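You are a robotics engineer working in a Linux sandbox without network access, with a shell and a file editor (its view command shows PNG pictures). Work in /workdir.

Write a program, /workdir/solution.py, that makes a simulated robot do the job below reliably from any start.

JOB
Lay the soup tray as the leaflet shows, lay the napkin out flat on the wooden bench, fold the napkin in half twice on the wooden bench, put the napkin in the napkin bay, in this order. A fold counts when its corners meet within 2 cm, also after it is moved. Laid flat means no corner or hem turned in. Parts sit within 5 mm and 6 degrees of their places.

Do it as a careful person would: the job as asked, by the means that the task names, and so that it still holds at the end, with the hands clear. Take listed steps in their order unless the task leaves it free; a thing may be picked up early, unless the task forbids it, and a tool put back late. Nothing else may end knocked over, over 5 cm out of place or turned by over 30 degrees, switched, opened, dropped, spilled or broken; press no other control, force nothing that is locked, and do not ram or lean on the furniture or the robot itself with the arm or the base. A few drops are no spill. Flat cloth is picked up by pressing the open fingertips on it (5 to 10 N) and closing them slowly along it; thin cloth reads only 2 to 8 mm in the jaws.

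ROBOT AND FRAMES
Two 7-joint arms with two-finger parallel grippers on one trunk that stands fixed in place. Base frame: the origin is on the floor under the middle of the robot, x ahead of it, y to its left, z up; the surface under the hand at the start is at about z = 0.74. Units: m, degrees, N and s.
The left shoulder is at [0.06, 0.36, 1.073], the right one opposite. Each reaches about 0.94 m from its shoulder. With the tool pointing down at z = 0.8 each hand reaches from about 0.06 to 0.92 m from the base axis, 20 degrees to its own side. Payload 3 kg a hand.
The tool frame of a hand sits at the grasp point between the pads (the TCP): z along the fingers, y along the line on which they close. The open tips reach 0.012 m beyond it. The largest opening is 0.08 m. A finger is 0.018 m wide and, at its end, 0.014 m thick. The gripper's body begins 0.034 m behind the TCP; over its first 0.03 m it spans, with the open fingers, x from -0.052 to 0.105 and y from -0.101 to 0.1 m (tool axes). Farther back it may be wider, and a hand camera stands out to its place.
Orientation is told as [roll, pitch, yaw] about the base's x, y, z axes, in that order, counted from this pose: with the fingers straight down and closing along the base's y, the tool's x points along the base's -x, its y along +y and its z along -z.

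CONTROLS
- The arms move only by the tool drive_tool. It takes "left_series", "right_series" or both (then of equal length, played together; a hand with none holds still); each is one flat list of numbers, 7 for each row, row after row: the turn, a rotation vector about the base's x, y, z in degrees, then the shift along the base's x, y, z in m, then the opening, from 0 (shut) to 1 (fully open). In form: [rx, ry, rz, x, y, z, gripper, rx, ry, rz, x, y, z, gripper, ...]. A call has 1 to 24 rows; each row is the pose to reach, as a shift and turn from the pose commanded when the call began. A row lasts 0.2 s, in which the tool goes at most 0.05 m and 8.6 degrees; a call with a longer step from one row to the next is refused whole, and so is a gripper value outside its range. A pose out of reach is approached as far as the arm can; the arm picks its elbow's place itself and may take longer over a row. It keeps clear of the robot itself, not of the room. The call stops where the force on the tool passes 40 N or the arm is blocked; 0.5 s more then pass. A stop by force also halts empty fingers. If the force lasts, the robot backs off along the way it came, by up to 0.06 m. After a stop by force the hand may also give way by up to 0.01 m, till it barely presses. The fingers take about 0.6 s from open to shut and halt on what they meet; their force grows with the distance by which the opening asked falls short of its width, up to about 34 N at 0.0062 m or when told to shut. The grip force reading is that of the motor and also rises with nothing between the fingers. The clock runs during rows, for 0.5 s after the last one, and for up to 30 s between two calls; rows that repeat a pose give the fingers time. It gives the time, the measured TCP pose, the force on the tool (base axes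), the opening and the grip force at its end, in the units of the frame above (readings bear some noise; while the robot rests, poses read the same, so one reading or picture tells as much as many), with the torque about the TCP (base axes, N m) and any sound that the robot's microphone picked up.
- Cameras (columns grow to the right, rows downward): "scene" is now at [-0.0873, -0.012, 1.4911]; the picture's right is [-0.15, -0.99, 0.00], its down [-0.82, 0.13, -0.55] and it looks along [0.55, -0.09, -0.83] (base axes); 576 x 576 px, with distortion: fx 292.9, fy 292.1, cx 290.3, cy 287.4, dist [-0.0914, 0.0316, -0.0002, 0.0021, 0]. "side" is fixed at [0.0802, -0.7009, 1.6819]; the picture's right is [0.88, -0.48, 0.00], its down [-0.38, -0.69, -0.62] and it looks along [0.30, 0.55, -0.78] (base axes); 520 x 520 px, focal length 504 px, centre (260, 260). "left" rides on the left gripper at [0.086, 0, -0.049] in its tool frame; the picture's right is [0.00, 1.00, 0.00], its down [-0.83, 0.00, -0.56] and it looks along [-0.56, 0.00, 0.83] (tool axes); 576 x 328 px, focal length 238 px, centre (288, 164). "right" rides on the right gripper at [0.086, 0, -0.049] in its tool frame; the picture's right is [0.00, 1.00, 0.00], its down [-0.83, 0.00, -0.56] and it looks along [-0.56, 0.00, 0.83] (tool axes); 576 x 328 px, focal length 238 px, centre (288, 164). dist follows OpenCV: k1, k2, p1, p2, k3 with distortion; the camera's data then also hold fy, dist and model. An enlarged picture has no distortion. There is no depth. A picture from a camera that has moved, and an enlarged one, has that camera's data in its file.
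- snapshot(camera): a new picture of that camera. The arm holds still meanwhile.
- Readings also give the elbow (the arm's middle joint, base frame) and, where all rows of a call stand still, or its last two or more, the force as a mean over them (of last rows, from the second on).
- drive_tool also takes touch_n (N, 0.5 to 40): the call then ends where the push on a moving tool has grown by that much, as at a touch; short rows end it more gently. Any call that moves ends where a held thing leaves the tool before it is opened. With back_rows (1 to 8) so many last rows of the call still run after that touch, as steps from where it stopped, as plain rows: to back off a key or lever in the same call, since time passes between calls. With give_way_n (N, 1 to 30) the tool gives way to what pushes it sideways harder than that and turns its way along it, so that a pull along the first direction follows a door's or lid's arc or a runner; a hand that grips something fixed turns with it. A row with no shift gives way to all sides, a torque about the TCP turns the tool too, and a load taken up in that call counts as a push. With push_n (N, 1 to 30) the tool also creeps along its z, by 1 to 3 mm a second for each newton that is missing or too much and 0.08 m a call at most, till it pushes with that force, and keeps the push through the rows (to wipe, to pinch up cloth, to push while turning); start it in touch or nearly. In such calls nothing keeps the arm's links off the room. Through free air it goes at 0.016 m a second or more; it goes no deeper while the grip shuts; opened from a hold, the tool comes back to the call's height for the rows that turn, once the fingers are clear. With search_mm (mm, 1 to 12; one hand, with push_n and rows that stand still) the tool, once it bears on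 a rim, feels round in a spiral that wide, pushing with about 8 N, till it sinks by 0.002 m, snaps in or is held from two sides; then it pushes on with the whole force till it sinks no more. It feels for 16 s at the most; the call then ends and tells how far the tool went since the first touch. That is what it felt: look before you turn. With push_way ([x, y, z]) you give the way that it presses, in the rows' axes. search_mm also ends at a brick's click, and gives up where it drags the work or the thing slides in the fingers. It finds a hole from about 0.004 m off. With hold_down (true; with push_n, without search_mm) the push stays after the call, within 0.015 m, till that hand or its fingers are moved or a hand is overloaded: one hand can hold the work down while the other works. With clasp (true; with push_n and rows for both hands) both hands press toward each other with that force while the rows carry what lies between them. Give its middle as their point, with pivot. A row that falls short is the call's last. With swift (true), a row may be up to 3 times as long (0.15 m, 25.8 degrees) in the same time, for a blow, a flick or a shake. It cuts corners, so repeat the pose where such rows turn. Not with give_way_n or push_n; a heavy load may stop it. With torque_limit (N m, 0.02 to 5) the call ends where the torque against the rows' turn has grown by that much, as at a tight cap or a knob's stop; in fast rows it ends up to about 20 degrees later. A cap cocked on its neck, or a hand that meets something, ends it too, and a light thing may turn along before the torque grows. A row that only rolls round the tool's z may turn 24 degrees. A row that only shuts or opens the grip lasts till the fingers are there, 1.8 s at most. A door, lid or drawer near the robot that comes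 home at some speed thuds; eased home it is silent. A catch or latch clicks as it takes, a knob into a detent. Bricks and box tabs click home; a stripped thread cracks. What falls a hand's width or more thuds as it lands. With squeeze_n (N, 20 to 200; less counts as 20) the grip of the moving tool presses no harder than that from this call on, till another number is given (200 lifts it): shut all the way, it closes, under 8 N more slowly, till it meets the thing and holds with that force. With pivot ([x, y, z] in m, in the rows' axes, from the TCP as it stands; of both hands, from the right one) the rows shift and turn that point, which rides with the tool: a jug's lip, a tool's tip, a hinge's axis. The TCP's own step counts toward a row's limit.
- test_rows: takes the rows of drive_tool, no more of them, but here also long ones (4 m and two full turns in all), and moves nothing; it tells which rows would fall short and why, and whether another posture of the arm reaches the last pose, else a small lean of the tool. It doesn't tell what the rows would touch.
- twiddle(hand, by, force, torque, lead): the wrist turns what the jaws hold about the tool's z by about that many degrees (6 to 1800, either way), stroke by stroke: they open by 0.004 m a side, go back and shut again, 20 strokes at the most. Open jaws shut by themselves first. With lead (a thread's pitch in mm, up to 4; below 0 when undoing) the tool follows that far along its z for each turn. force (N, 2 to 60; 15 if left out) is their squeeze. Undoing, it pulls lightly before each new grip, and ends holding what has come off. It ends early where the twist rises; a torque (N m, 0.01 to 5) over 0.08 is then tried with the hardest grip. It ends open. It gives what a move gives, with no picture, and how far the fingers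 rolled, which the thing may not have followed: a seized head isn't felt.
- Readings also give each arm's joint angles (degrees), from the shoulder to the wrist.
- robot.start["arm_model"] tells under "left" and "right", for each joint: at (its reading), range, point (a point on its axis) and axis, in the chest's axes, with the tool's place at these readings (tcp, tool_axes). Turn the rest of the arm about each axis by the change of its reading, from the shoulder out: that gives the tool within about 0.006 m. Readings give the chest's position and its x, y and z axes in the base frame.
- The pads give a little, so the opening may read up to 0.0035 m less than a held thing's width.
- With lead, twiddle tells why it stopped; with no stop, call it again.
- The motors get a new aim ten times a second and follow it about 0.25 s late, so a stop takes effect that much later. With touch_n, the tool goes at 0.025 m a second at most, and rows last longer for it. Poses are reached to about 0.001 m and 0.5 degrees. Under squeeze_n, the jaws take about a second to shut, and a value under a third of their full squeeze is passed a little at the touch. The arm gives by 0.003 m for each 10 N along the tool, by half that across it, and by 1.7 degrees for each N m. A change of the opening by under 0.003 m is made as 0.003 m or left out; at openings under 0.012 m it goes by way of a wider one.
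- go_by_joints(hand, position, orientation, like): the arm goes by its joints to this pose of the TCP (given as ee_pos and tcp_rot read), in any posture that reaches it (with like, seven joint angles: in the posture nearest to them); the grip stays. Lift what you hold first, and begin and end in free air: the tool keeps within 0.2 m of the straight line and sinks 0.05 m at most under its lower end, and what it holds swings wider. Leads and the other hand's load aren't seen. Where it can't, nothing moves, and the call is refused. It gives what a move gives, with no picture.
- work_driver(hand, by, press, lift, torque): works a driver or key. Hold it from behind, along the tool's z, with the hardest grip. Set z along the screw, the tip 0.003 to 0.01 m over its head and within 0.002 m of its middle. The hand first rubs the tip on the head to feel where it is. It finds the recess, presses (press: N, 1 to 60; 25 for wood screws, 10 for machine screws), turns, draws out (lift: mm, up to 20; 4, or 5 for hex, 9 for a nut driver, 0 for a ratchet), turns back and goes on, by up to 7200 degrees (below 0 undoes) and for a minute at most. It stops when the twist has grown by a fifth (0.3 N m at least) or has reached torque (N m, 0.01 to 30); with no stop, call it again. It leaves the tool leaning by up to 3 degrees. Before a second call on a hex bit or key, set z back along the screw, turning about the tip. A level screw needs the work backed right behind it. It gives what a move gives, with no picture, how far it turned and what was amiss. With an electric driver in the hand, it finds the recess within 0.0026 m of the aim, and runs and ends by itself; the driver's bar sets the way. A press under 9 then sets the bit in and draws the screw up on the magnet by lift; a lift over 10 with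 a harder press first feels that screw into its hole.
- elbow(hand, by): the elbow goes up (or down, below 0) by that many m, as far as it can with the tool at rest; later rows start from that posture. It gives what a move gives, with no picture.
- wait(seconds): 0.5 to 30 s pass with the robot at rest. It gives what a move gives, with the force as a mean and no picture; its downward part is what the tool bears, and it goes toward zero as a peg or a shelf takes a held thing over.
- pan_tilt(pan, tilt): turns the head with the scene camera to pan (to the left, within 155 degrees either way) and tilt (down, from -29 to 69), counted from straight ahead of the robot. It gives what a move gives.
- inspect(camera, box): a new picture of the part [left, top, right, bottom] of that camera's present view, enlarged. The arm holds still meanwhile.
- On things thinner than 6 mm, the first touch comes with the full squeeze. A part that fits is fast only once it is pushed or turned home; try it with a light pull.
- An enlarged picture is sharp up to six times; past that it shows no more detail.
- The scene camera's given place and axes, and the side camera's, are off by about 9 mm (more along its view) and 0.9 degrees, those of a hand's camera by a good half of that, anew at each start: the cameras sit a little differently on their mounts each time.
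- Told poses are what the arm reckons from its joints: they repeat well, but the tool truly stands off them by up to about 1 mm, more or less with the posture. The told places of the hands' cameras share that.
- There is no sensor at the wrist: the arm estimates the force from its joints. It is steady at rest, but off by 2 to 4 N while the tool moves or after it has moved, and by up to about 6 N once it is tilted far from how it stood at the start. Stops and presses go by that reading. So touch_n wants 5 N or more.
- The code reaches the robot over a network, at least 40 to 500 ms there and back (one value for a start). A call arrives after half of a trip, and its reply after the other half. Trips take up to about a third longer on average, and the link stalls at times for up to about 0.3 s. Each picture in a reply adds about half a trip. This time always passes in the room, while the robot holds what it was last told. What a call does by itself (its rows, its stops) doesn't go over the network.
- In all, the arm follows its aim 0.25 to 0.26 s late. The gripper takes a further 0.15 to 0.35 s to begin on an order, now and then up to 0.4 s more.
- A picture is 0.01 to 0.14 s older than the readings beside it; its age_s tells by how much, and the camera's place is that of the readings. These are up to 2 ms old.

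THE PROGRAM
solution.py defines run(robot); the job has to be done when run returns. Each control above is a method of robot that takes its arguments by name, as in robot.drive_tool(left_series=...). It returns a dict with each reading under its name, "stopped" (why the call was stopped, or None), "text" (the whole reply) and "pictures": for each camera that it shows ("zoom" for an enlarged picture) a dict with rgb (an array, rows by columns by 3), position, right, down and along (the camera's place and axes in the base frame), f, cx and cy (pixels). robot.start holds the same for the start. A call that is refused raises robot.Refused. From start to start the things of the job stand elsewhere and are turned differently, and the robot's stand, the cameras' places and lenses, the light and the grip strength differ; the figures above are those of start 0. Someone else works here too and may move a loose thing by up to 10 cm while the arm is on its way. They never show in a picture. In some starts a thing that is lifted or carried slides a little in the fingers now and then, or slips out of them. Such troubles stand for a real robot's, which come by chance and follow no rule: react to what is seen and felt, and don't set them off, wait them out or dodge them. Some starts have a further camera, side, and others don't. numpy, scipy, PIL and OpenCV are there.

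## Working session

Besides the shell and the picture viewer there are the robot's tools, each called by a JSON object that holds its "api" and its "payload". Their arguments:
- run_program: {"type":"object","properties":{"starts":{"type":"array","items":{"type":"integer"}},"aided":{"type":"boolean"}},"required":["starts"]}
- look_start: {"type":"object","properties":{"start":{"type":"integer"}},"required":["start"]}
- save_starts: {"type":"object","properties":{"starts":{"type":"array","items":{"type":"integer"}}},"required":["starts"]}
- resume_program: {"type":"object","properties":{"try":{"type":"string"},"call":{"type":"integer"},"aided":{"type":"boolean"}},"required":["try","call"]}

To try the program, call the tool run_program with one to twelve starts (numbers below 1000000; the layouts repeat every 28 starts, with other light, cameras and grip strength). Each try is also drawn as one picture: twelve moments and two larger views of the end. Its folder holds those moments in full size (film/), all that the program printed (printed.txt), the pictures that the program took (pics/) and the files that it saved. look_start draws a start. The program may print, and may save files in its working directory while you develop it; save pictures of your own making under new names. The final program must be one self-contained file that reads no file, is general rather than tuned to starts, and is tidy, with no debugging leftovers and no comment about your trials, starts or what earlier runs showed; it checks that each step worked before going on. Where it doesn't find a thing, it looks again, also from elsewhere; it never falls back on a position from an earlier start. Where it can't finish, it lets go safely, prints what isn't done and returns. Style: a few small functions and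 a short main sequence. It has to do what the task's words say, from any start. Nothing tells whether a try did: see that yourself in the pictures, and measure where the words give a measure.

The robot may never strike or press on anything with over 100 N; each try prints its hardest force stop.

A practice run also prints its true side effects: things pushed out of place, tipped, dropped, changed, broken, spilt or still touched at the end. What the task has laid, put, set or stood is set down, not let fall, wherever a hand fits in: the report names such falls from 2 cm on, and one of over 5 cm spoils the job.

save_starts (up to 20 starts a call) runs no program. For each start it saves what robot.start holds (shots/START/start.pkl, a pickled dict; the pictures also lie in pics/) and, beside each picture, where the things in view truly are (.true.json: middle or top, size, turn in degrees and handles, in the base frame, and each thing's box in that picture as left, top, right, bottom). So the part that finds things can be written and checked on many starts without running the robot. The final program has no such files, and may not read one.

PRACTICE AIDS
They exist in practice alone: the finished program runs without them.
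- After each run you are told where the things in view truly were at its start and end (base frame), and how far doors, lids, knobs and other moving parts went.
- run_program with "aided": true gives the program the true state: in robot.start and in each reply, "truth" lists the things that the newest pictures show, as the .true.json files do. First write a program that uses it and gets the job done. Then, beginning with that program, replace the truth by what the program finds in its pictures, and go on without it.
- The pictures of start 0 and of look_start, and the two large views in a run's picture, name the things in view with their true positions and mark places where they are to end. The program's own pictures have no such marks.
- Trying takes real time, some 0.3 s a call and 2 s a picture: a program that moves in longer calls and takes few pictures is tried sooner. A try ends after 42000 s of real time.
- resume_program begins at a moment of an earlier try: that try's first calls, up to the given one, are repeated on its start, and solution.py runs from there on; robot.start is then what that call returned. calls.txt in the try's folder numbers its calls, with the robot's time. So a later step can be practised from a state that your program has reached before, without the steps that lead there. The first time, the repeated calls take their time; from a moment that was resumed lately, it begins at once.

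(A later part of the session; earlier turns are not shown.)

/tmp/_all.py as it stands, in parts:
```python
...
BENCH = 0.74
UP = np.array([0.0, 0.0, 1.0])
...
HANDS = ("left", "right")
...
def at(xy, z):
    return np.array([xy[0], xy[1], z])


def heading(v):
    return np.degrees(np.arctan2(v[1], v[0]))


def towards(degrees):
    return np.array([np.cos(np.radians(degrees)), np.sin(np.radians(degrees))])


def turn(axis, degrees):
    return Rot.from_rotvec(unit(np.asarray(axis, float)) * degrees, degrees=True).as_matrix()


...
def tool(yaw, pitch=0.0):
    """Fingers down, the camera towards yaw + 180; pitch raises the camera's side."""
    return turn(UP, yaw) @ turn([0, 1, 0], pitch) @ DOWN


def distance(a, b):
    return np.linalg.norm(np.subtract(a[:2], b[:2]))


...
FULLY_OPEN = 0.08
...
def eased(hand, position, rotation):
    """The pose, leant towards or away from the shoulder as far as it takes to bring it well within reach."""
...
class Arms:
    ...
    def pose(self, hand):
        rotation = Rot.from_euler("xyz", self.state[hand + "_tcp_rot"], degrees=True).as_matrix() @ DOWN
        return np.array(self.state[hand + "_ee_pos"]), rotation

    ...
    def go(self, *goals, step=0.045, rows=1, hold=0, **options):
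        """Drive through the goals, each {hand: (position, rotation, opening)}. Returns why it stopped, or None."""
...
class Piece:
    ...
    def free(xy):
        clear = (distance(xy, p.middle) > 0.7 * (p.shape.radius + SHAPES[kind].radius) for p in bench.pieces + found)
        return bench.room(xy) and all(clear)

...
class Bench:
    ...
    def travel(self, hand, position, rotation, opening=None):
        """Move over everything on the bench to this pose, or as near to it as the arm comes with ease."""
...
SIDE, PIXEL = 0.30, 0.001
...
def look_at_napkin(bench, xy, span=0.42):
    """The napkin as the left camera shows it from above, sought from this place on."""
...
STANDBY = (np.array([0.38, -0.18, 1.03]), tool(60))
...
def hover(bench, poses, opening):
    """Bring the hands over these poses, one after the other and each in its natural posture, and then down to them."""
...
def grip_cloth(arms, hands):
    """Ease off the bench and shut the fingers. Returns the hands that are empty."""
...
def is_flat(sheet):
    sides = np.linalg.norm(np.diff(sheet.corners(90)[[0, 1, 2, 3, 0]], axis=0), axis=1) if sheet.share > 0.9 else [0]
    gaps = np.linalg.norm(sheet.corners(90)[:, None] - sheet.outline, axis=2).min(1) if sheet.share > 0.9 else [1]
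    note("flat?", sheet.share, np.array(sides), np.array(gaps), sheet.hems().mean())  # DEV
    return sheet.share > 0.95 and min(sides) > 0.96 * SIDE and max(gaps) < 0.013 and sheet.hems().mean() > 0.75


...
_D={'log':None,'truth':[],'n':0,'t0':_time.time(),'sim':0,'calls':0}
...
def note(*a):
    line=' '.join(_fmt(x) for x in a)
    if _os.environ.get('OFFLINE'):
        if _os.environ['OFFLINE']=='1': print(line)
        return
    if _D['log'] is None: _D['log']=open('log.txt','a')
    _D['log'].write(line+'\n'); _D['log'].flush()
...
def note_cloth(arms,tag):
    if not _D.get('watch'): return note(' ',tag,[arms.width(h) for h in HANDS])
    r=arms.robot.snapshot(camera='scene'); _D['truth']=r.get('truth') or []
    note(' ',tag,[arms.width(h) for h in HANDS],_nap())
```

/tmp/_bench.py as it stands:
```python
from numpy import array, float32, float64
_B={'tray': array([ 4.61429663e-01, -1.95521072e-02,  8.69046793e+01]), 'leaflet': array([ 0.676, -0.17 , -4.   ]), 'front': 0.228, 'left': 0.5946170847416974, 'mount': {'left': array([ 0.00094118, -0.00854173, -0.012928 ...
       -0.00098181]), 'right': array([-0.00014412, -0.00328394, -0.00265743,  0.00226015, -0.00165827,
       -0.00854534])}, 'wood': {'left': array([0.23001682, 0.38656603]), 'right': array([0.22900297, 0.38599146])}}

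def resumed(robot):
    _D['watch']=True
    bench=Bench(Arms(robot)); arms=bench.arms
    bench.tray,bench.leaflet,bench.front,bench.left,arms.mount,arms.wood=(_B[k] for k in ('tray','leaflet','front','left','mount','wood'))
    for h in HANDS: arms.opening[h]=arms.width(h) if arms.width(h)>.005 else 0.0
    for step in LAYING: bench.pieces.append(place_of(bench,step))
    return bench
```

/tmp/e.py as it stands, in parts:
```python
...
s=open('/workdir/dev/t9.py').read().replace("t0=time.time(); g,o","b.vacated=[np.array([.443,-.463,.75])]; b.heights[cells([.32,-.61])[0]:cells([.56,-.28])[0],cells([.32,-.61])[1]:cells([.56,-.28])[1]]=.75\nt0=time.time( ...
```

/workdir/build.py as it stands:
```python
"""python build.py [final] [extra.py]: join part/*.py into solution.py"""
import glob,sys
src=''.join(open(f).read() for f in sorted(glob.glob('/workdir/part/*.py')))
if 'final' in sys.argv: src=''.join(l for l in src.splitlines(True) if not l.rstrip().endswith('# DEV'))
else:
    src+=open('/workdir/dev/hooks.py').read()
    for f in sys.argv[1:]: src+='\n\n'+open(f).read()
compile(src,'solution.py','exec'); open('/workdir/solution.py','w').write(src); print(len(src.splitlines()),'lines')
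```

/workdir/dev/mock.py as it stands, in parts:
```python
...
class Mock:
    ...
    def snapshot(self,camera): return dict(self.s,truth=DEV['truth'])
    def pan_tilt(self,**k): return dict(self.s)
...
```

View /workdir/view/a.png

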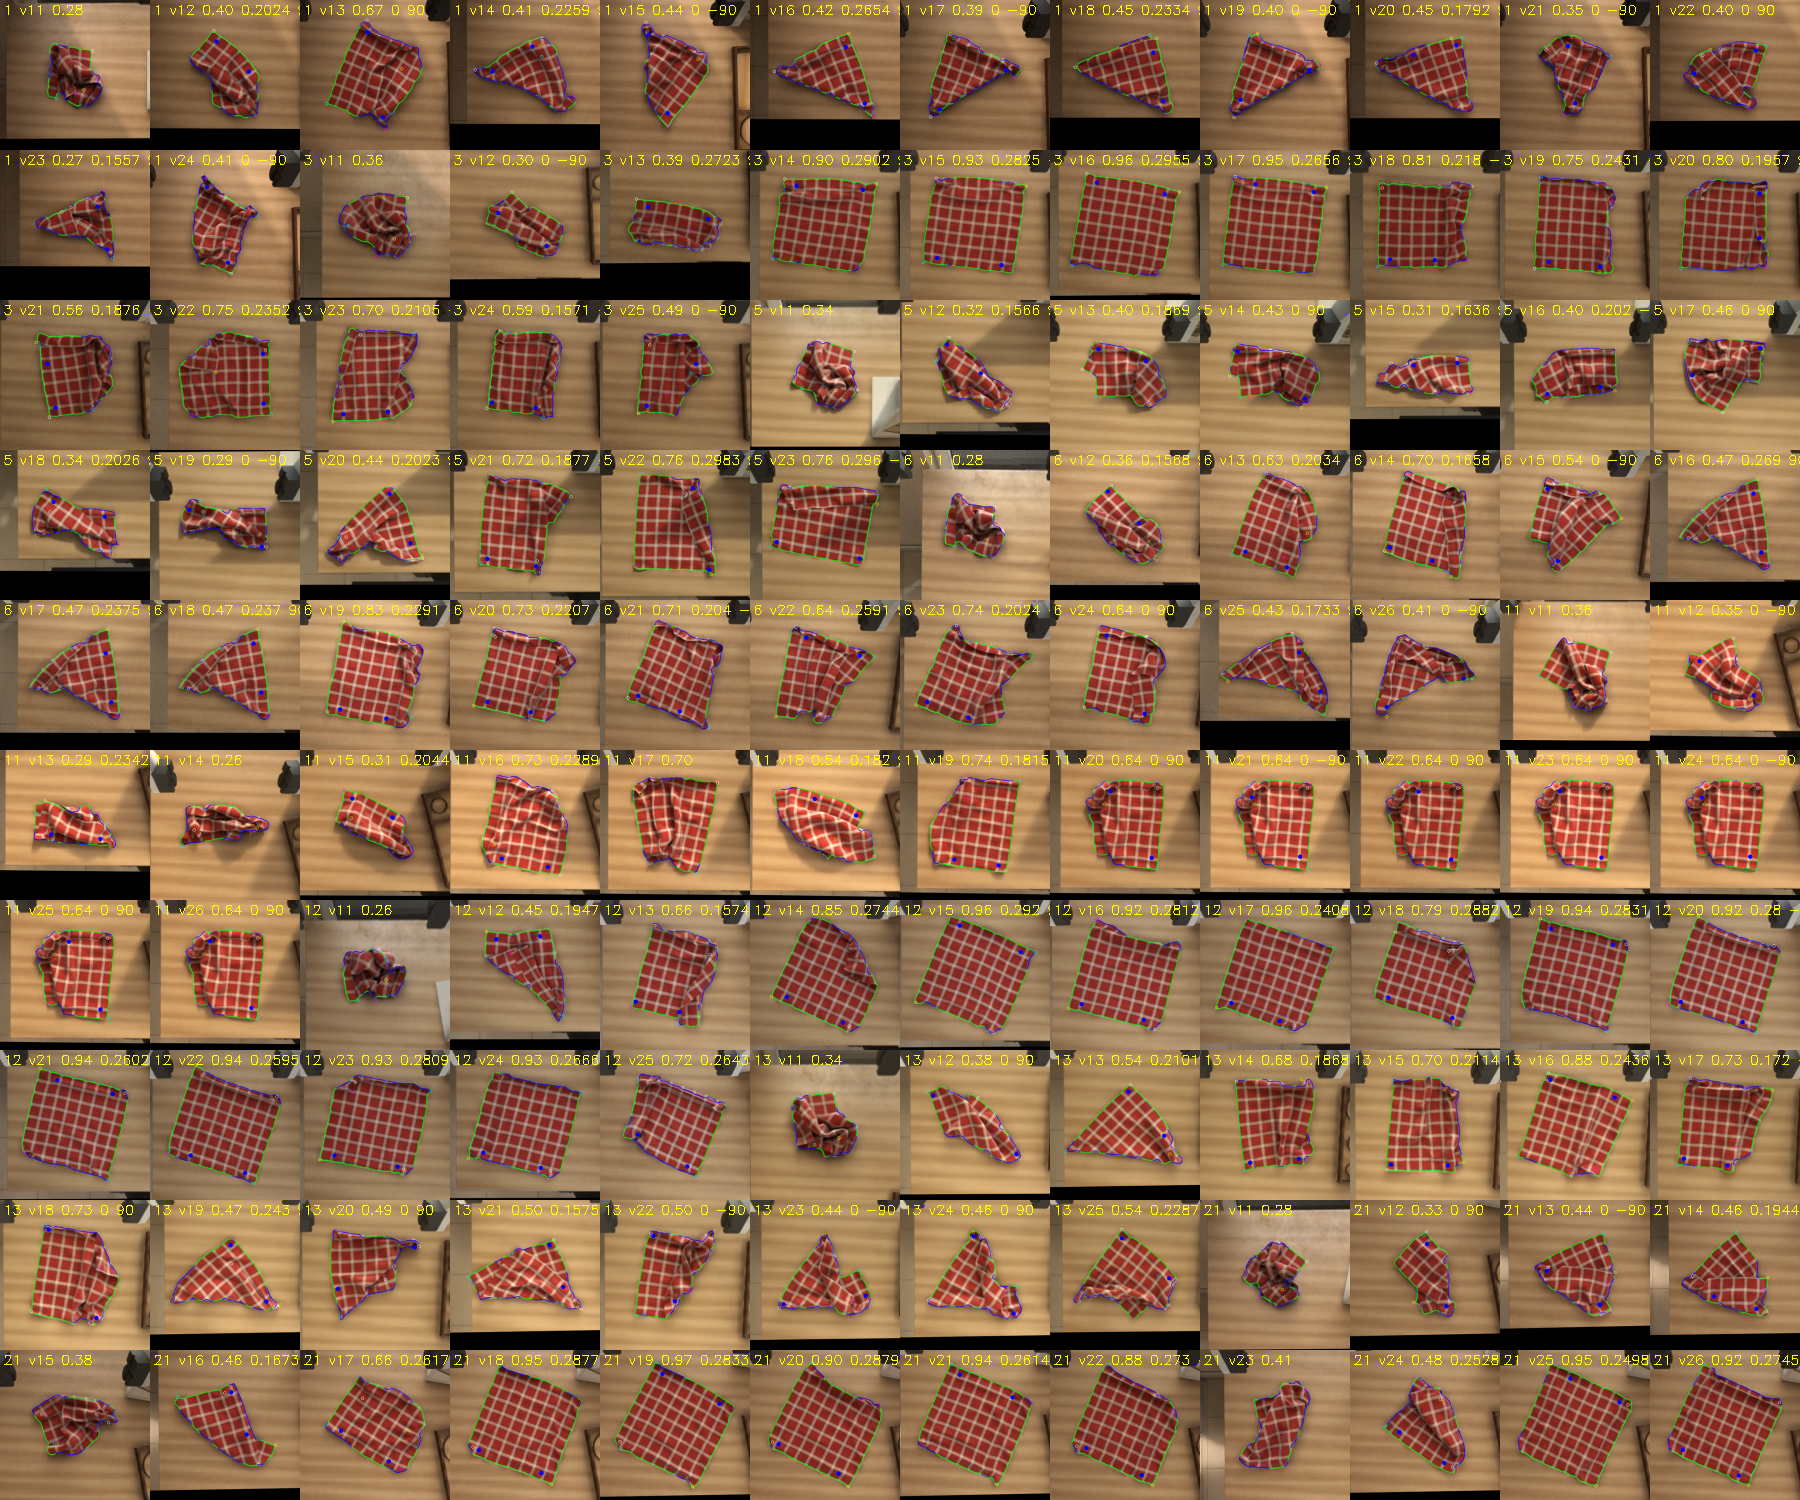

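```bash
cd /workdir
cat dev/res.sh; ls runs/007_start6 runs/009_start6; sed -n '45,56p' runs/007_start6/calls.txt; grep -n "snapshot" runs/047_start25/calls.txt | head -40 | tr '\n' ';' | cut -c1-1800; grep -E "^ sheet|t=" runs/047_start25/log.txt | grep -B1 "^ sheet" | cut -c1-60
```

```text
#!/bin/bash
# res.sh RUN exp.py : dev build for a resume, with the bench of that run
cd /workdir
python - "$1" <<'P' > /tmp/_bench.py
import sys,pickle,glob,numpy as np
d=pickle.load(open(sorted(glob.glob('/workdir/runs/%s*'%sys.argv[1]),key=len)[0]+'/bench.pkl','rb'))
print('from numpy import array, float32, float64\n_B=%r'%{k:(v if not isinstance(v,np.floating) else float(v)) for k,v in d.items()})
print('''
def resumed(robot):
    _D['watch']=True
    bench=Bench(Arms(robot)); arms=bench.arms
    bench.tray,bench.leaflet,bench.front,bench.left,arms.mount,arms.wood=(_B[k] for k in ('tray','leaflet','front','left','mount','wood'))
    for h in HANDS: arms.opening[h]=arms.width(h) if arms.width(h)>.005 else 0.0
    for step in LAYING: bench.pieces.append(place_of(bench,step))
    return bench
''')
P
python build.py /tmp/_bench.py "${@:2}"
runs/007_start6:
calls.txt
film
film.png
log.txt
o1.png
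o2.png
pics
printed.txt
solution.py

runs/009_start6:
calls.txt
film
film.png
log.txt
pics
printed.txt
solution.py
v01_scene.png
v02_side.png
v03_l.png
v04_scene.png
v05_o.png
v06_l.png
v07_scene.png
v08_side.png
v09_scene.png
v10_o.png
v11_scene.png
45 102.2 s drive_tool
46 103.6 s drive_tool
47 104.9 s drive_tool
48 107.4 s drive_tool
49 107.5 s snapshot
50 109.0 s drive_tool
51 112.1 s drive_tool
52 113.7 s drive_tool
53 115.4 s drive_tool
54 118.4 s drive_tool
55 118.4 s snapshot
56 119.7 s drive_tool
4:4 6.2 s snapshot;6:6 11.8 s snapshot;8:8 17.5 s snapshot;10:10 20.8 s snapshot;12:12 22.2 s snapshot;15:15 28.7 s snapshot;17:17 35.0 s snapshot;19:19 40.6 s snapshot;21:21 43.7 s snapshot;23:23 45.5 s snapshot;26:26 54.4 s snapshot;34:34 75.6 s snapshot;36:36 79.4 s snapshot;39:39 82.7 s snapshot;41:41 85.4 s snapshot;50:50 111.0 s snapshot;54:54 116.9 s snapshot;56:56 120.4 s snapshot;59:59 123.7 s snapshot;62:62 130.9 s snapshot;70:70 149.1 s snapshot;74:74 155.3 s snapshot;76:76 158.8 s snapshot;79:79 162.2 s snapshot;82:82 169.1 s snapshot;90:90 187.3 s snapshot;94:94 193.1 s snapshot;96:96 195.4 s snapshot;99:99 198.9 s snapshot;103:103 208.5 s snapshot;111:111 226.2 s snapshot;115:115 230.2 s snapshot;117:117 232.3 s snapshot;120:120 237.1 s snapshot;123:123 243.3 s snapshot;130:130 255.6 s snapshot;134:134 263.6 s snapshot;138:138 271.1 s snapshot;140:140 273.7 s snapshot;143:143 277.0 s snapshot;
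  go t=54.4 r=103   (l [0.7075 0.3426 1.054] [0 6.5 0] err 0
 sheet v11 share 0.314 whole 1 [0.8335 0.3683] NAP open 0.35
--
  go t=85.3 r=266   (l [0.5962 0.3324 1.071] [-0.3 34 -0.1] 
 sheet v12 share 0.341 whole 1 [0.4602 0.2961] NAP open 0.34
--
  go t=130.8 r=463   (l [0.5958 0.3325 1.072] [0.3 34 0.1] e
 sheet v13 share 0.759 whole 1 [0.523 0.2982] NAP open 0.75 
--
  go t=169.0 r=592   (l [0.5962 0.3326 1.072] [0.3 33.8 0.3]
 sheet v14 share 0.968 whole 1 [0.4999 0.3273] NAP open 0.95
--
  go t=208.4 r=728   (l [0.5747 0.2665 1.012] [-0.1 33.6 -0.
 sheet v15 share 0.499 whole 1 [0.4911 0.2632] NAP open 0.51
--
  go t=243.2 r=890   (l [0.5602 0.257 0.9113] [0.7 33.7 0.6]
 sheet v16 share 0.310 whole 1 [0.5121 0.256] NAP open 0.31 
```

```bash
cd /workdir && mkdir -p dev/exp && cat > dev/exp/prim.py <<'EOF'
# experimental primitives
def snap(arms,tag,cams=HANDS):
    _D['k']=_D.get('k',0)+1
    for c in cams:
        r=arms.robot.snapshot(camera=c); cv2.imwrite('s%02d_%s_%s.png'%(_D['k'],tag,c[0]),r['pictures'][c]['rgb'][...,::-1])
    note_cloth(arms,tag)
def hand_pose(hand,xy,line,lean,z=0.0,roll=0.0):
    """fingertips' lowest edge at (xy, BENCH+z)"""
    side=1 if hand=='left' else -1
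    R=turn(at(towards(line),0),roll)@tool(line+90+90*side,-lean)
    return at(xy,BENCH+z)-R@np.array([0.009*np.sign(lean),0,0.012]),R
def torque_line(arms,hand,line):
    return float(np.dot(arms.state[hand+'_ft_torque'],at(towards(line),0)))
def scoop2(bench,spots,line,way,grab,thick,lean=0,push=15,gap=0.012):
    """spots: {hand: xy of the inner finger's face}"""
    arms=bench.arms; sign=np.sign(towards(way)@towards(line-90)); wide=grab+gap
    def poses(o,sunk,z=0.0):
        tip=min(np.arcsin(thick/(o+0.014)),np.radians(4))
        return {h:(*hand_pose(h,xy+o/2*towards(way),line,lean,z+(o/2+0.014)*np.sin(tip)+sunk[h],sign*np.degrees(tip)),o) for h,xy in spots.items()}
    zero=dict.fromkeys(spots,0.0)
    if not hover(bench,{h:p[:2] for h,p in poses(wide,zero,0.012).items()},wide): note('hover failed'); return False
    t0={h:torque_line(arms,h,line) for h in spots}
    arms.go({h:() for h in spots},rows=6,push_n=6)
    arms.go({h:() for h in spots},rows=4,push_n=push)
    sunk={h:arms.pose(h)[0][2]-poses(wide,zero)[h][0][2] for h in spots}
    note('pressed',sunk,'torque',{h:(round(t0[h],2),round(sign*(torque_line(arms,h,line)-t0[h]),2)) for h in spots})
    snap(arms,'pressed',list(spots))
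    arms.go(*(poses(o,sunk) for o in np.linspace(wide,0.010,8)),rows=2,push_n=push)
    note('torque',{h:round(sign*(torque_line(arms,h,line)-t0[h]),2) for h in spots})
    arms.go({h:() for h in spots},rows=3,push_n=4)
    empty=grip_cloth(arms,list(spots))
    snap(arms,'scooped',list(spots))
    return not empty
def pair(mid,line,half,lean,z):
    return {h:eased(h,*hand_pose(h,mid+s*half*towards(line),line,lean,z)) for h,s in zip(HANDS,(1,-1))}
def drape_fold(bench,mid,line,half,lean,way,P,line2,grab,free,aim=0.005):
    """held at mid/line; lay the lower half with its hem at about P, then bring the held hem onto it"""
    arms=bench.arms; L=SIDE-grab+0.003; way2=way+line2-line; w=towards(way2)
    arms.go(pair(mid,line,half,lean,0.05),pair(mid-0.1*towards(way),line,half,lean,L+0.03),step=0.035)
    m0=mid-0.1*towards(way); n=int(abs(line2-line)/15)+1
    arms.go(*(pair(m0+s*(P+0.05*w-m0),line+s*(line2-line),half,lean,L+0.03) for s in np.arange(1,n+1)/n),step=0.04,hold=3)
    snap(arms,'hang',[])
    arms.go(pair(P-0.01*w,line2,half,lean,L-0.02),pair(P-0.195*w,line2,half,lean,L-0.185),step=0.03)
    arms.go(pair(P-0.15*w,line2,half,lean,0.09),step=0.03,hold=2)
    snap(arms,'half')
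    return w,way2
EOF
cat > dev/exp/e48.py <<'EOF'
def run(robot):
    bench=resumed(robot); arms=bench.arms
    robot.pan_tilt(pan=25,tilt=52)
    bench.travel('right',*STANDBY,FULLY_OPEN)
    sheet=look_at_napkin(bench,(0.47,0.35)); note('flat',is_flat(sheet))
    if sheet.share<0.9: return
    K=_D['K'][:,:2].copy(); order=np.argsort(K[:,0]); r,l=sorted(order[:2],key=lambda i:K[i,1]); free=sorted(order[2:],key=lambda i:K[i,1])
    line=heading(K[l]-K[r]); way=line+90; g=0.04
    mid=(K[l]+K[r])/2-g*towards(way); half=distance(K[l],K[r])/2-0.014
    note('take',r,l,mid,line,half)
    if not scoop2(bench,{h:mid+s*half*towards(line) for h,s in zip(HANDS,(1,-1))},line,way,g,0.0007,0,10): return
    w,way2=drape_fold(bench,mid,line,half,0,way,np.array([0.39,0.33]),90,g,free)
    K=_D['K'][:,:2]; line=heading(K[free[1]]-K[free[0]]); w=towards(line+90); T=K[free].mean(0)-(g-0.005)*w
    arms.go(pair(T-0.04*w,line,half,0,0.05),pair(T-0.008*w,line,half,0,0.014),pair(T,line,half,0,0.006),step=0.02,hold=1)
    snap(arms,'laid')
    arms.go({h:(arms.pose(h)[0]+0.002*UP+0.008*at(w,0),None,0.035) for h in HANDS},rows=3,hold=2)
    snap(arms,'opened')
    arms.go({h:(arms.pose(h)[0]+0.06*UP,) for h in HANDS},rows=3)
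    snap(arms,'released')
    bench.travel('right',*STANDBY)
    sheet=look_at_napkin(bench,(0.46,0.33),0.33)
EOF
dev/res.sh 047_start6 dev/exp/prim.py dev/exp/e48.py
```

```text
1687 lines
```

{"api": "resume_program", "payload": {"try": "007_start6", "call": 51, "aided": true}}

```text
start 6: the program ran to its end; ended at 169 s after 44 calls; force stops 4, the hardest at 62 N; side effects: none; picture: runs/048_start6/film.png
truly, at the start (base frame, m): soup tray middle [0.454, -0.077, 0.751], turned -97.0 degrees; straw bowl stand middle [0.269, -0.413, 0.762], turned -96.0 degrees; clay soup bowl middle [0.304, -0.546, 0.781], turned -171.0 degrees; soup bowl lid middle [0.432, -0.456, 0.771], turned -88.0 degrees; sauce dish middle [0.563, -0.413, 0.767], turned -88.0 degrees; sauce dish middle [0.541, -0.547, 0.767], turned -50.0 degrees; sauce dish middle [0.429, -0.552, 0.767], turned -81.0 degrees; cork coaster middle [0.42, -0.352, 0.757], turned -88.0 degrees; red clay tumbler middle [0.504, -0.349, 0.786], turned -88.0 degrees; salt shaker middle [0.664, -0.412, 0.769], turned 148.0 degrees; napkin middle [0.834, 0.411, 0.758], its own corners [[0.805, 0.379, 0.741], [0.777, 0.456, 0.78], [0.783, 0.482, 0.741], [0.909, 0.354, 0.741]], 26% lying open; wooden bench top [0.63, -0.1, 0.74], turned -90.0 degrees; napkin bay top [0.414, -0.01, 0.746], turned -97.0 degrees; tray leaflet middle [0.785, -0.052, 0.873], turned -101.0 degrees; table ware board middle [0.429, -0.438, 0.745], turned -88.0 degrees
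truly, at the end (base frame, m): soup tray middle [0.454, -0.077, 0.751], turned -97.0 degrees; straw bowl stand middle [0.269, -0.413, 0.762], turned -96.0 degrees; clay soup bowl middle [0.304, -0.546, 0.781], turned -171.0 degrees; soup bowl lid middle [0.432, -0.456, 0.771], turned -88.0 degrees; sauce dish middle [0.563, -0.413, 0.767], turned -88.0 degrees; sauce dish middle [0.541, -0.547, 0.767], turned -50.0 degrees; sauce dish middle [0.429, -0.552, 0.767], turned -81.0 degrees; cork coaster middle [0.42, -0.352, 0.757], turned -88.0 degrees; red clay tumbler middle [0.504, -0.349, 0.786], turned -88.0 degrees; salt shaker middle [0.664, -0.412, 0.769], turned 148.0 degrees; napkin middle [0.433, 0.318, 0.745], its own corners [[0.338, 0.174, 0.741], [0.375, 0.186, 0.743], [0.387, 0.471, 0.753], [0.379, 0.477, 0.741]], 49% lying open; wooden bench top [0.63, -0.1, 0.74], turned -90.0 degrees; napkin bay top [0.414, -0.01, 0.746], turned -97.0 degrees; table ware board middle [0.429, -0.438, 0.745], turned -88.0 degrees
```

```bash
cd /workdir; sed -E 's/, /,/g; s/; the commanded pose is now the measured one//' runs/048_start6/log.txt | grep -v "^  view" | cut -c1-290; ls runs/048_start6/*.png; cat tools/mont.py
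```

```text
  go t=116.3 r=525   (r [0.379 -0.1795 1.03] [0.1 -0.5 60.3] err 1.2 [-0.4 -1 -0.8] 0.0799 0)
  go t=119.7 r=529   (l [0.5559 0.3508 1.072] [-0.1 33.8 -0.3] err 1.2 [-0.8 -1.2 -1.9] 0.0801 0.1)
 sheet v1 share 0.978 whole 1 [0.4431 0.3951] NAP open 0.95 top 0.750 d [307,284,296,299,428,411] K [[594,240,741],[288,265,742],[298,549,745],[594,539,741]]
flat? 0.9781 [0.3015 0.2945 0.2907 0.299] [0.0062 0.0043 0.0012 0.007] 0.8556
flat True
take 1 2 [0.333 0.4056] 87.98 0.1281
  go t=124.7 r=536   (l [0.3136 0.5827 0.9134] [0.6 0.2 -91.9] err 2.1 [-0.1 0.9 -1.4] 0.0519 0.2)
repose left [0.3131 0.5845 0.9144] (-7.1 -24.3 -40.5 165.8 -26.8 35.6 -114.8)
  go t=129.8 r=543   (r [0.3 0.2284 0.914] [-0.7 0.4 88] err 0.7 [-3 -1.7 -1] 0.0519 0.1)
repose right [0.3006 0.2285 0.9144] (65.8 25.6 2.2 107.4 -1.8 46.8 -19)
  go t=132.9 r=547   (l [0.3115 0.5346 0.7649] [0.6 -0.1 -92.2] err 0.5 [1.1 0.5 -0.8] 0.0519 0.1) (r [0.3024 0.2775 0.7645] [-0.7 0.1 87.9] err 1 [-1.6 -2.4 -1.5] 0.0519 0)
  go t=134.7 r=553  {'push_n': 6} (l [0.3114 0.5346 0.7542] [0.7 -0.2 -92.1] err 10.7 [0.1 -0.3 -0.3] 0.0519 0) (r [0.3027 0.2787 0.7529] [-1 0 87.8] err 11.7 [-3.1 -3.7 8] 0.0519 0.2)
  go t=136.1 r=559  {'push_n': 10} (l [0.3114 0.5343 0.753] [1 -0.1 -92.1] err 1.2 [0 0.2 11.7] 0.0519 0.2) (r [0.3027 0.2787 0.7529] [-1 -0.1 87.9] err 0 [-3 -3.9 10.5] 0.0519 0.1)
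pressed {'left': np.float64(0.0005764325258685865),'right': np.float64(0.0004764325258685975)} torque {'left': (-0.0,np.float64(0.1)),'right': (-0.15,np.float64(0.14))}
  pressed (0.0519 0.0519) NAP open 0.95 top 0.750 d [307,284,296,299,428,411] K [[594,240,741],[288,265,742],[298,549,746],[594,539,741]]
  go t=140.9 r=592  {'push_n': 10} (l [0.3315 0.5344 0.7534] [1.4 0 -91.8] err 0.9 [-2.4 -0.6 11.2] 0.0099 0) (r [0.3228 0.2791 0.7531] [-1.6 -0.4 88.1] err 1.4 [-3.4 -1.3 11.2] 0.0101 0.1)
torque {'left': np.float64(0.16),'right': np.float64(0.14)}
  go t=142.1 r=601  {'push_n': 4} (l [0.332 0.534 0.7535] [1.4 -0.1 -91.8] err 0.6 [1 0.1 2.5] 0.0103 0.4) (r [0.3227 0.2779 0.7532] [-1.5 -0.2 88.1] err 1.2 [-1.9 0.2 4.8] 0.0103 0.5)
  go t=143.2 r=610   (l [0.3319 0.534 0.7537] [1.4 -0.1 -92.3] err 0.8 [0.1 -0.1 0] 0.0022 4.2) (r [0.3231 0.2776 0.7533] [-1.3 0.1 88.1] err 1 [-2.9 -1.5 2.8] 0.0026 4.5)
  go t=144.6 r=620   (l [0.3318 0.5341 0.7554] [1.4 -0.1 -92.3] err 0.3 [-0.8 -0.6 -1.7] 0.0022 3.8) (r [0.3227 0.2772 0.7536] [-1.3 0.2 88.1] err 1.8 [-2 -0.8 -1] 0.0024 3.8)
  scooped (0.0022 0.0024) NAP open 0.88 top 0.765 d [264,282,253,304,400,380] K [[584,237,741],[322,266,741],[332,547,765],[584,541,741]]
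  go t=147.7 r=649   (l [0.4377 0.53 1.045] [0 -0.1 -91.8] err 0.4 [-0.9 -0.1 -1.7] 0.0022 3.9) (r [0.4282 0.2734 1.045] [-0.2 0 87.7] err 0.7 [-1 -2 -1.5] 0.0024 3.8)
  go t=149.7 r=665   (l [0.3401 0.4585 1.044] [-0.2 0 -90] err 0.7 [1 0.5 -0.2] 0.0022 4.2) (r [0.3397 0.2024 1.045] [0 0.1 90.4] err 0.7 [-0.6 -1.5 -2] 0.0024 4.2)
  hang (0.0022 0.0024) NAP open 0.13 top 1.054 d [273,282,281,296,413,387] K [[358,182,760],[340,191,1032],[340,472,1054],[354,478,773]]
  go t=153.6 r=693   (l [0.5853 0.458 0.8303] [0.1 0.1 -89.9] err 0.4 [-0.6 0.4 -0.6] 0.0022 4.1) (r [0.5857 0.2022 0.8315] [-0.1 0 89.9] err 1.7 [-0.4 -1.2 -0.3] 0.0024 3.2)
  go t=154.9 r=701   (l [0.5399 0.4571 0.8415] [0.1 0.1 -90] err 1.1 [1.4 0 -0.1] 0.0022 3.8) (r [0.5395 0.2015 0.8417] [-0.1 0 89.9] err 0.7 [-1.7 -1.2 -0.2] 0.0024 3.7)
  half (0.0022 0.0024) NAP open 0.60 top 0.851 d [203,282,193,297,361,339] K [[356,181,741],[539,190,829],[540,471,851],[381,477,741]]
  go t=158.8 r=729   (l [0.4141 0.4542 0.7591] [-0.2 -0.1 -94.9] err 1.2 [1.4 0.8 -0.6] 0.0022 3.8) (r [0.3926 0.1987 0.7581] [0.2 -0.3 85.4] err 0.3 [0 -1 -1.7] 0.0024 4.2)
  laid (0.0022 0.0024) NAP open 0.48 top 0.776 d [57,283,45,307,305,291] K [[337,173,741],[392,186,745],[415,467,768],[380,477,741]]
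  go t=160.8 r=744   (l [0.4068 0.4548 0.7607] [-0.2 -0.1 -94.9] err 0.8 [2 0.3 -0.3] 0.0352 0.1) (r [0.3849 0.1986 0.7597] [0.2 -0.3 85.4] err 0.9 [-1.1 -2.3 -2.1] 0.0348 0)
  opened (0.0352 0.0348) NAP open 0.49 top 0.776 d [39,287,25,305,304,290] K [[338,174,741],[375,186,743],[394,472,761],[379,476,741]]
  go t=162.3 r=754   (l [0.406 0.4552 0.8204] [-0.3 -0.1 -94.8] err 0.9 [0.5 -1.1 -1.2] 0.0352 0.1) (r [0.3853 0.1989 0.82] [0.2 -0.3 85.4] err 0.6 [-1.1 -3 -1.2] 0.0348 0)
  released (0.0352 0.0348) NAP open 0.49 top 0.776 d [39,285,16,306,301,291] K [[338,174,741],[375,186,743],[387,471,753],[379,477,741]]
  go t=165.7 r=762   (r [0.3789 -0.1803 1.03] [-0.1 -0.1 59.7] err 1.2 [-2.4 -1 -0.7] 0.0348 0)
  go t=169.3 r=769   (l [0.5368 0.3305 0.9817] [0.3 33.8 -0.1] err 0.7 [-0.5 0.6 -1.7] 0.0796 0)
 sheet v2 share 0.488 whole 1 [0.4267 0.3161] NAP open 0.49 top 0.776 d [39,285,16,306,301,291] K [[338,174,741],[375,186,743],[387,471,753],[379,477,741]]
runs/048_start6/film.png
runs/048_start6/s01_pressed_l.png
runs/048_start6/s01_pressed_r.png
runs/048_start6/s02_scooped_l.png
runs/048_start6/s02_scooped_r.png
runs/048_start6/s04_half_l.png
runs/048_start6/s04_half_r.png
runs/048_start6/s05_laid_l.png
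runs/048_start6/s05_laid_r.png
runs/048_start6/s06_opened_l.png
runs/048_start6/s06_opened_r.png
runs/048_start6/s07_released_l.png
runs/048_start6/s07_released_r.png
import sys,cv2,numpy as np
def mont(files,out,cols=3,scale=1.0,labels=None):
    ims=[cv2.imread(f) if isinstance(f,str) else f for f in files]
    ims=[cv2.resize(i,None,fx=scale,fy=scale,interpolation=cv2.INTER_CUBIC if scale>1 else cv2.INTER_AREA) for i in ims]
    h=max(i.shape[0] for i in ims); w=max(i.shape[1] for i in ims)
    rows=(len(ims)+cols-1)//cols
    M=np.zeros((rows*h,cols*w,3),np.uint8)
    for k,i in enumerate(ims):
        if i.ndim==2: i=cv2.cvtColor(i,cv2.COLOR_GRAY2BGR)
        M[k//cols*h:k//cols*h+i.shape[0],k%cols*w:k%cols*w+i.shape[1]]=i
        lab=labels[k] if labels else (files[k][-28:] if isinstance(files[k],str) else str(k))
        cv2.putText(M,lab,(k%cols*w+3,k//cols*h+14),0,0.45,(0,255,255),1)
    cv2.imwrite(out,M)
if __name__=='__main__':
    mont(sys.argv[4:],sys.argv[1],int(sys.argv[2]),float(sys.argv[3]))
```

```bash
cd /workdir && ls && ls runs | tail -5 && ls runs/048_start6 && cat dev/exp/prim.py && cat dev/exp/e48.py && cat dev/res.sh
```

```text
__pycache__
build.py
dev
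mk.sh
part
pics
runs
shots
solution.py
src
start0
tools
view
047_start25
047_start3
047_start5
047_start6
048_start6
calls.txt
film
film.png
log.txt
pics
printed.txt
s01_pressed_l.png
s01_pressed_r.png
s02_scooped_l.png
s02_scooped_r.png
s04_half_l.png
s04_half_r.png
s05_laid_l.png
s05_laid_r.png
s06_opened_l.png
s06_opened_r.png
s07_released_l.png
s07_released_r.png
solution.py
view001.pkl
view002.pkl
# experimental primitives
def snap(arms,tag,cams=HANDS):
    _D['k']=_D.get('k',0)+1
    for c in cams:
        r=arms.robot.snapshot(camera=c); cv2.imwrite('s%02d_%s_%s.png'%(_D['k'],tag,c[0]),r['pictures'][c]['rgb'][...,::-1])
    note_cloth(arms,tag)
def hand_pose(hand,xy,line,lean,z=0.0,roll=0.0):
    """fingertips' lowest edge at (xy, BENCH+z)"""
    side=1 if hand=='left' else -1
    R=turn(at(towards(line),0),roll)@tool(line+90+90*side,-lean)
    return at(xy,BENCH+z)-R@np.array([0.009*np.sign(lean),0,0.012]),R
def torque_line(arms,hand,line):
    return float(np.dot(arms.state[hand+'_ft_torque'],at(towards(line),0)))
def scoop2(bench,spots,line,way,grab,thick,lean=0,push=15,gap=0.012):
    """spots: {hand: xy of the inner finger's face}"""
    arms=bench.arms; sign=np.sign(towards(way)@towards(line-90)); wide=grab+gap
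    def poses(o,sunk,z=0.0):
        tip=min(np.arcsin(thick/(o+0.014)),np.radians(4))
        return {h:(*hand_pose(h,xy+o/2*towards(way),line,lean,z+(o/2+0.014)*np.sin(tip)+sunk[h],sign*np.degrees(tip)),o) for h,xy in spots.items()}
    zero=dict.fromkeys(spots,0.0)
    if not hover(bench,{h:p[:2] for h,p in poses(wide,zero,0.012).items()},wide): note('hover failed'); return False
    t0={h:torque_line(arms,h,line) for h in spots}
    arms.go({h:() for h in spots},rows=6,push_n=6)
    arms.go({h:() for h in spots},rows=4,push_n=push)
    sunk={h:arms.pose(h)[0][2]-poses(wide,zero)[h][0][2] for h in spots}
    note('pressed',sunk,'torque',{h:(round(t0[h],2),round(sign*(torque_line(arms,h,line)-t0[h]),2)) for h in spots})
    snap(arms,'pressed',list(spots))
    arms.go(*(poses(o,sunk) for o in np.linspace(wide,0.010,8)),rows=2,push_n=push)
    note('torque',{h:round(sign*(torque_line(arms,h,line)-t0[h]),2) for h in spots})
    arms.go({h:() for h in spots},rows=3,push_n=4)
    empty=grip_cloth(arms,list(spots))
    snap(arms,'scooped',list(spots))
    return not empty
def pair(mid,line,half,lean,z):
    return {h:eased(h,*hand_pose(h,mid+s*half*towards(line),line,lean,z)) for h,s in zip(HANDS,(1,-1))}
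def drape_fold(bench,mid,line,half,lean,way,P,line2,grab,free,aim=0.005):
    """held at mid/line; lay the lower half with its hem at about P, then bring the held hem onto it"""
    arms=bench.arms; L=SIDE-grab+0.003; way2=way+line2-line; w=towards(way2)
    arms.go(pair(mid,line,half,lean,0.05),pair(mid-0.1*towards(way),line,half,lean,L+0.03),step=0.035)
    m0=mid-0.1*towards(way); n=int(abs(line2-line)/15)+1
    arms.go(*(pair(m0+s*(P+0.05*w-m0),line+s*(line2-line),half,lean,L+0.03) for s in np.arange(1,n+1)/n),step=0.04,hold=3)
    snap(arms,'hang',[])
    arms.go(pair(P-0.01*w,line2,half,lean,L-0.02),pair(P-0.195*w,line2,half,lean,L-0.185),step=0.03)
    arms.go(pair(P-0.15*w,line2,half,lean,0.09),step=0.03,hold=2)
    snap(arms,'half')
    return w,way2
def run(robot):
    bench=resumed(robot); arms=bench.arms
    robot.pan_tilt(pan=25,tilt=52)
    bench.travel('right',*STANDBY,FULLY_OPEN)
    sheet=look_at_napkin(bench,(0.47,0.35)); note('flat',is_flat(sheet))
    if sheet.share<0.9: return
    K=_D['K'][:,:2].copy(); order=np.argsort(K[:,0]); r,l=sorted(order[:2],key=lambda i:K[i,1]); free=sorted(order[2:],key=lambda i:K[i,1])
    line=heading(K[l]-K[r]); way=line+90; g=0.04
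    mid=(K[l]+K[r])/2-g*towards(way); half=distance(K[l],K[r])/2-0.014
    note('take',r,l,mid,line,half)
    if not scoop2(bench,{h:mid+s*half*towards(line) for h,s in zip(HANDS,(1,-1))},line,way,g,0.0007,0,10): return
    w,way2=drape_fold(bench,mid,line,half,0,way,np.array([0.39,0.33]),90,g,free)
    K=_D['K'][:,:2]; line=heading(K[free[1]]-K[free[0]]); w=towards(line+90); T=K[free].mean(0)-(g-0.005)*w
    arms.go(pair(T-0.04*w,line,half,0,0.05),pair(T-0.008*w,line,half,0,0.014),pair(T,line,half,0,0.006),step=0.02,hold=1)
    snap(arms,'laid')
    arms.go({h:(arms.pose(h)[0]+0.002*UP+0.008*at(w,0),None,0.035) for h in HANDS},rows=3,hold=2)
    snap(arms,'opened')
    arms.go({h:(arms.pose(h)[0]+0.06*UP,) for h in HANDS},rows=3)
    snap(arms,'released')
    bench.travel('right',*STANDBY)
    sheet=look_at_napkin(bench,(0.46,0.33),0.33)
#!/bin/bash
# res.sh RUN exp.py : dev build for a resume, with the bench of that run
cd /workdir
python - "$1" <<'P' > /tmp/_bench.py
import sys,pickle,glob,numpy as np
d=pickle.load(open(sorted(glob.glob('/workdir/runs/%s*'%sys.argv[1]),key=len)[0]+'/bench.pkl','rb'))
print('from numpy import array, float32, float64\n_B=%r'%{k:(v if not isinstance(v,np.floating) else float(v)) for k,v in d.items()})
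print('''
def resumed(robot):
    _D['watch']=True
    bench=Bench(Arms(robot)); arms=bench.arms
    bench.tray,bench.leaflet,bench.front,bench.left,arms.mount,arms.wood=(_B[k] for k in ('tray','leaflet','front','left','mount','wood'))
    for h in HANDS: arms.opening[h]=arms.width(h) if arms.width(h)>.005 else 0.0
    for step in LAYING: bench.pieces.append(place_of(bench,step))
    return bench
''')
P
python build.py /tmp/_bench.py "${@:2}"
```

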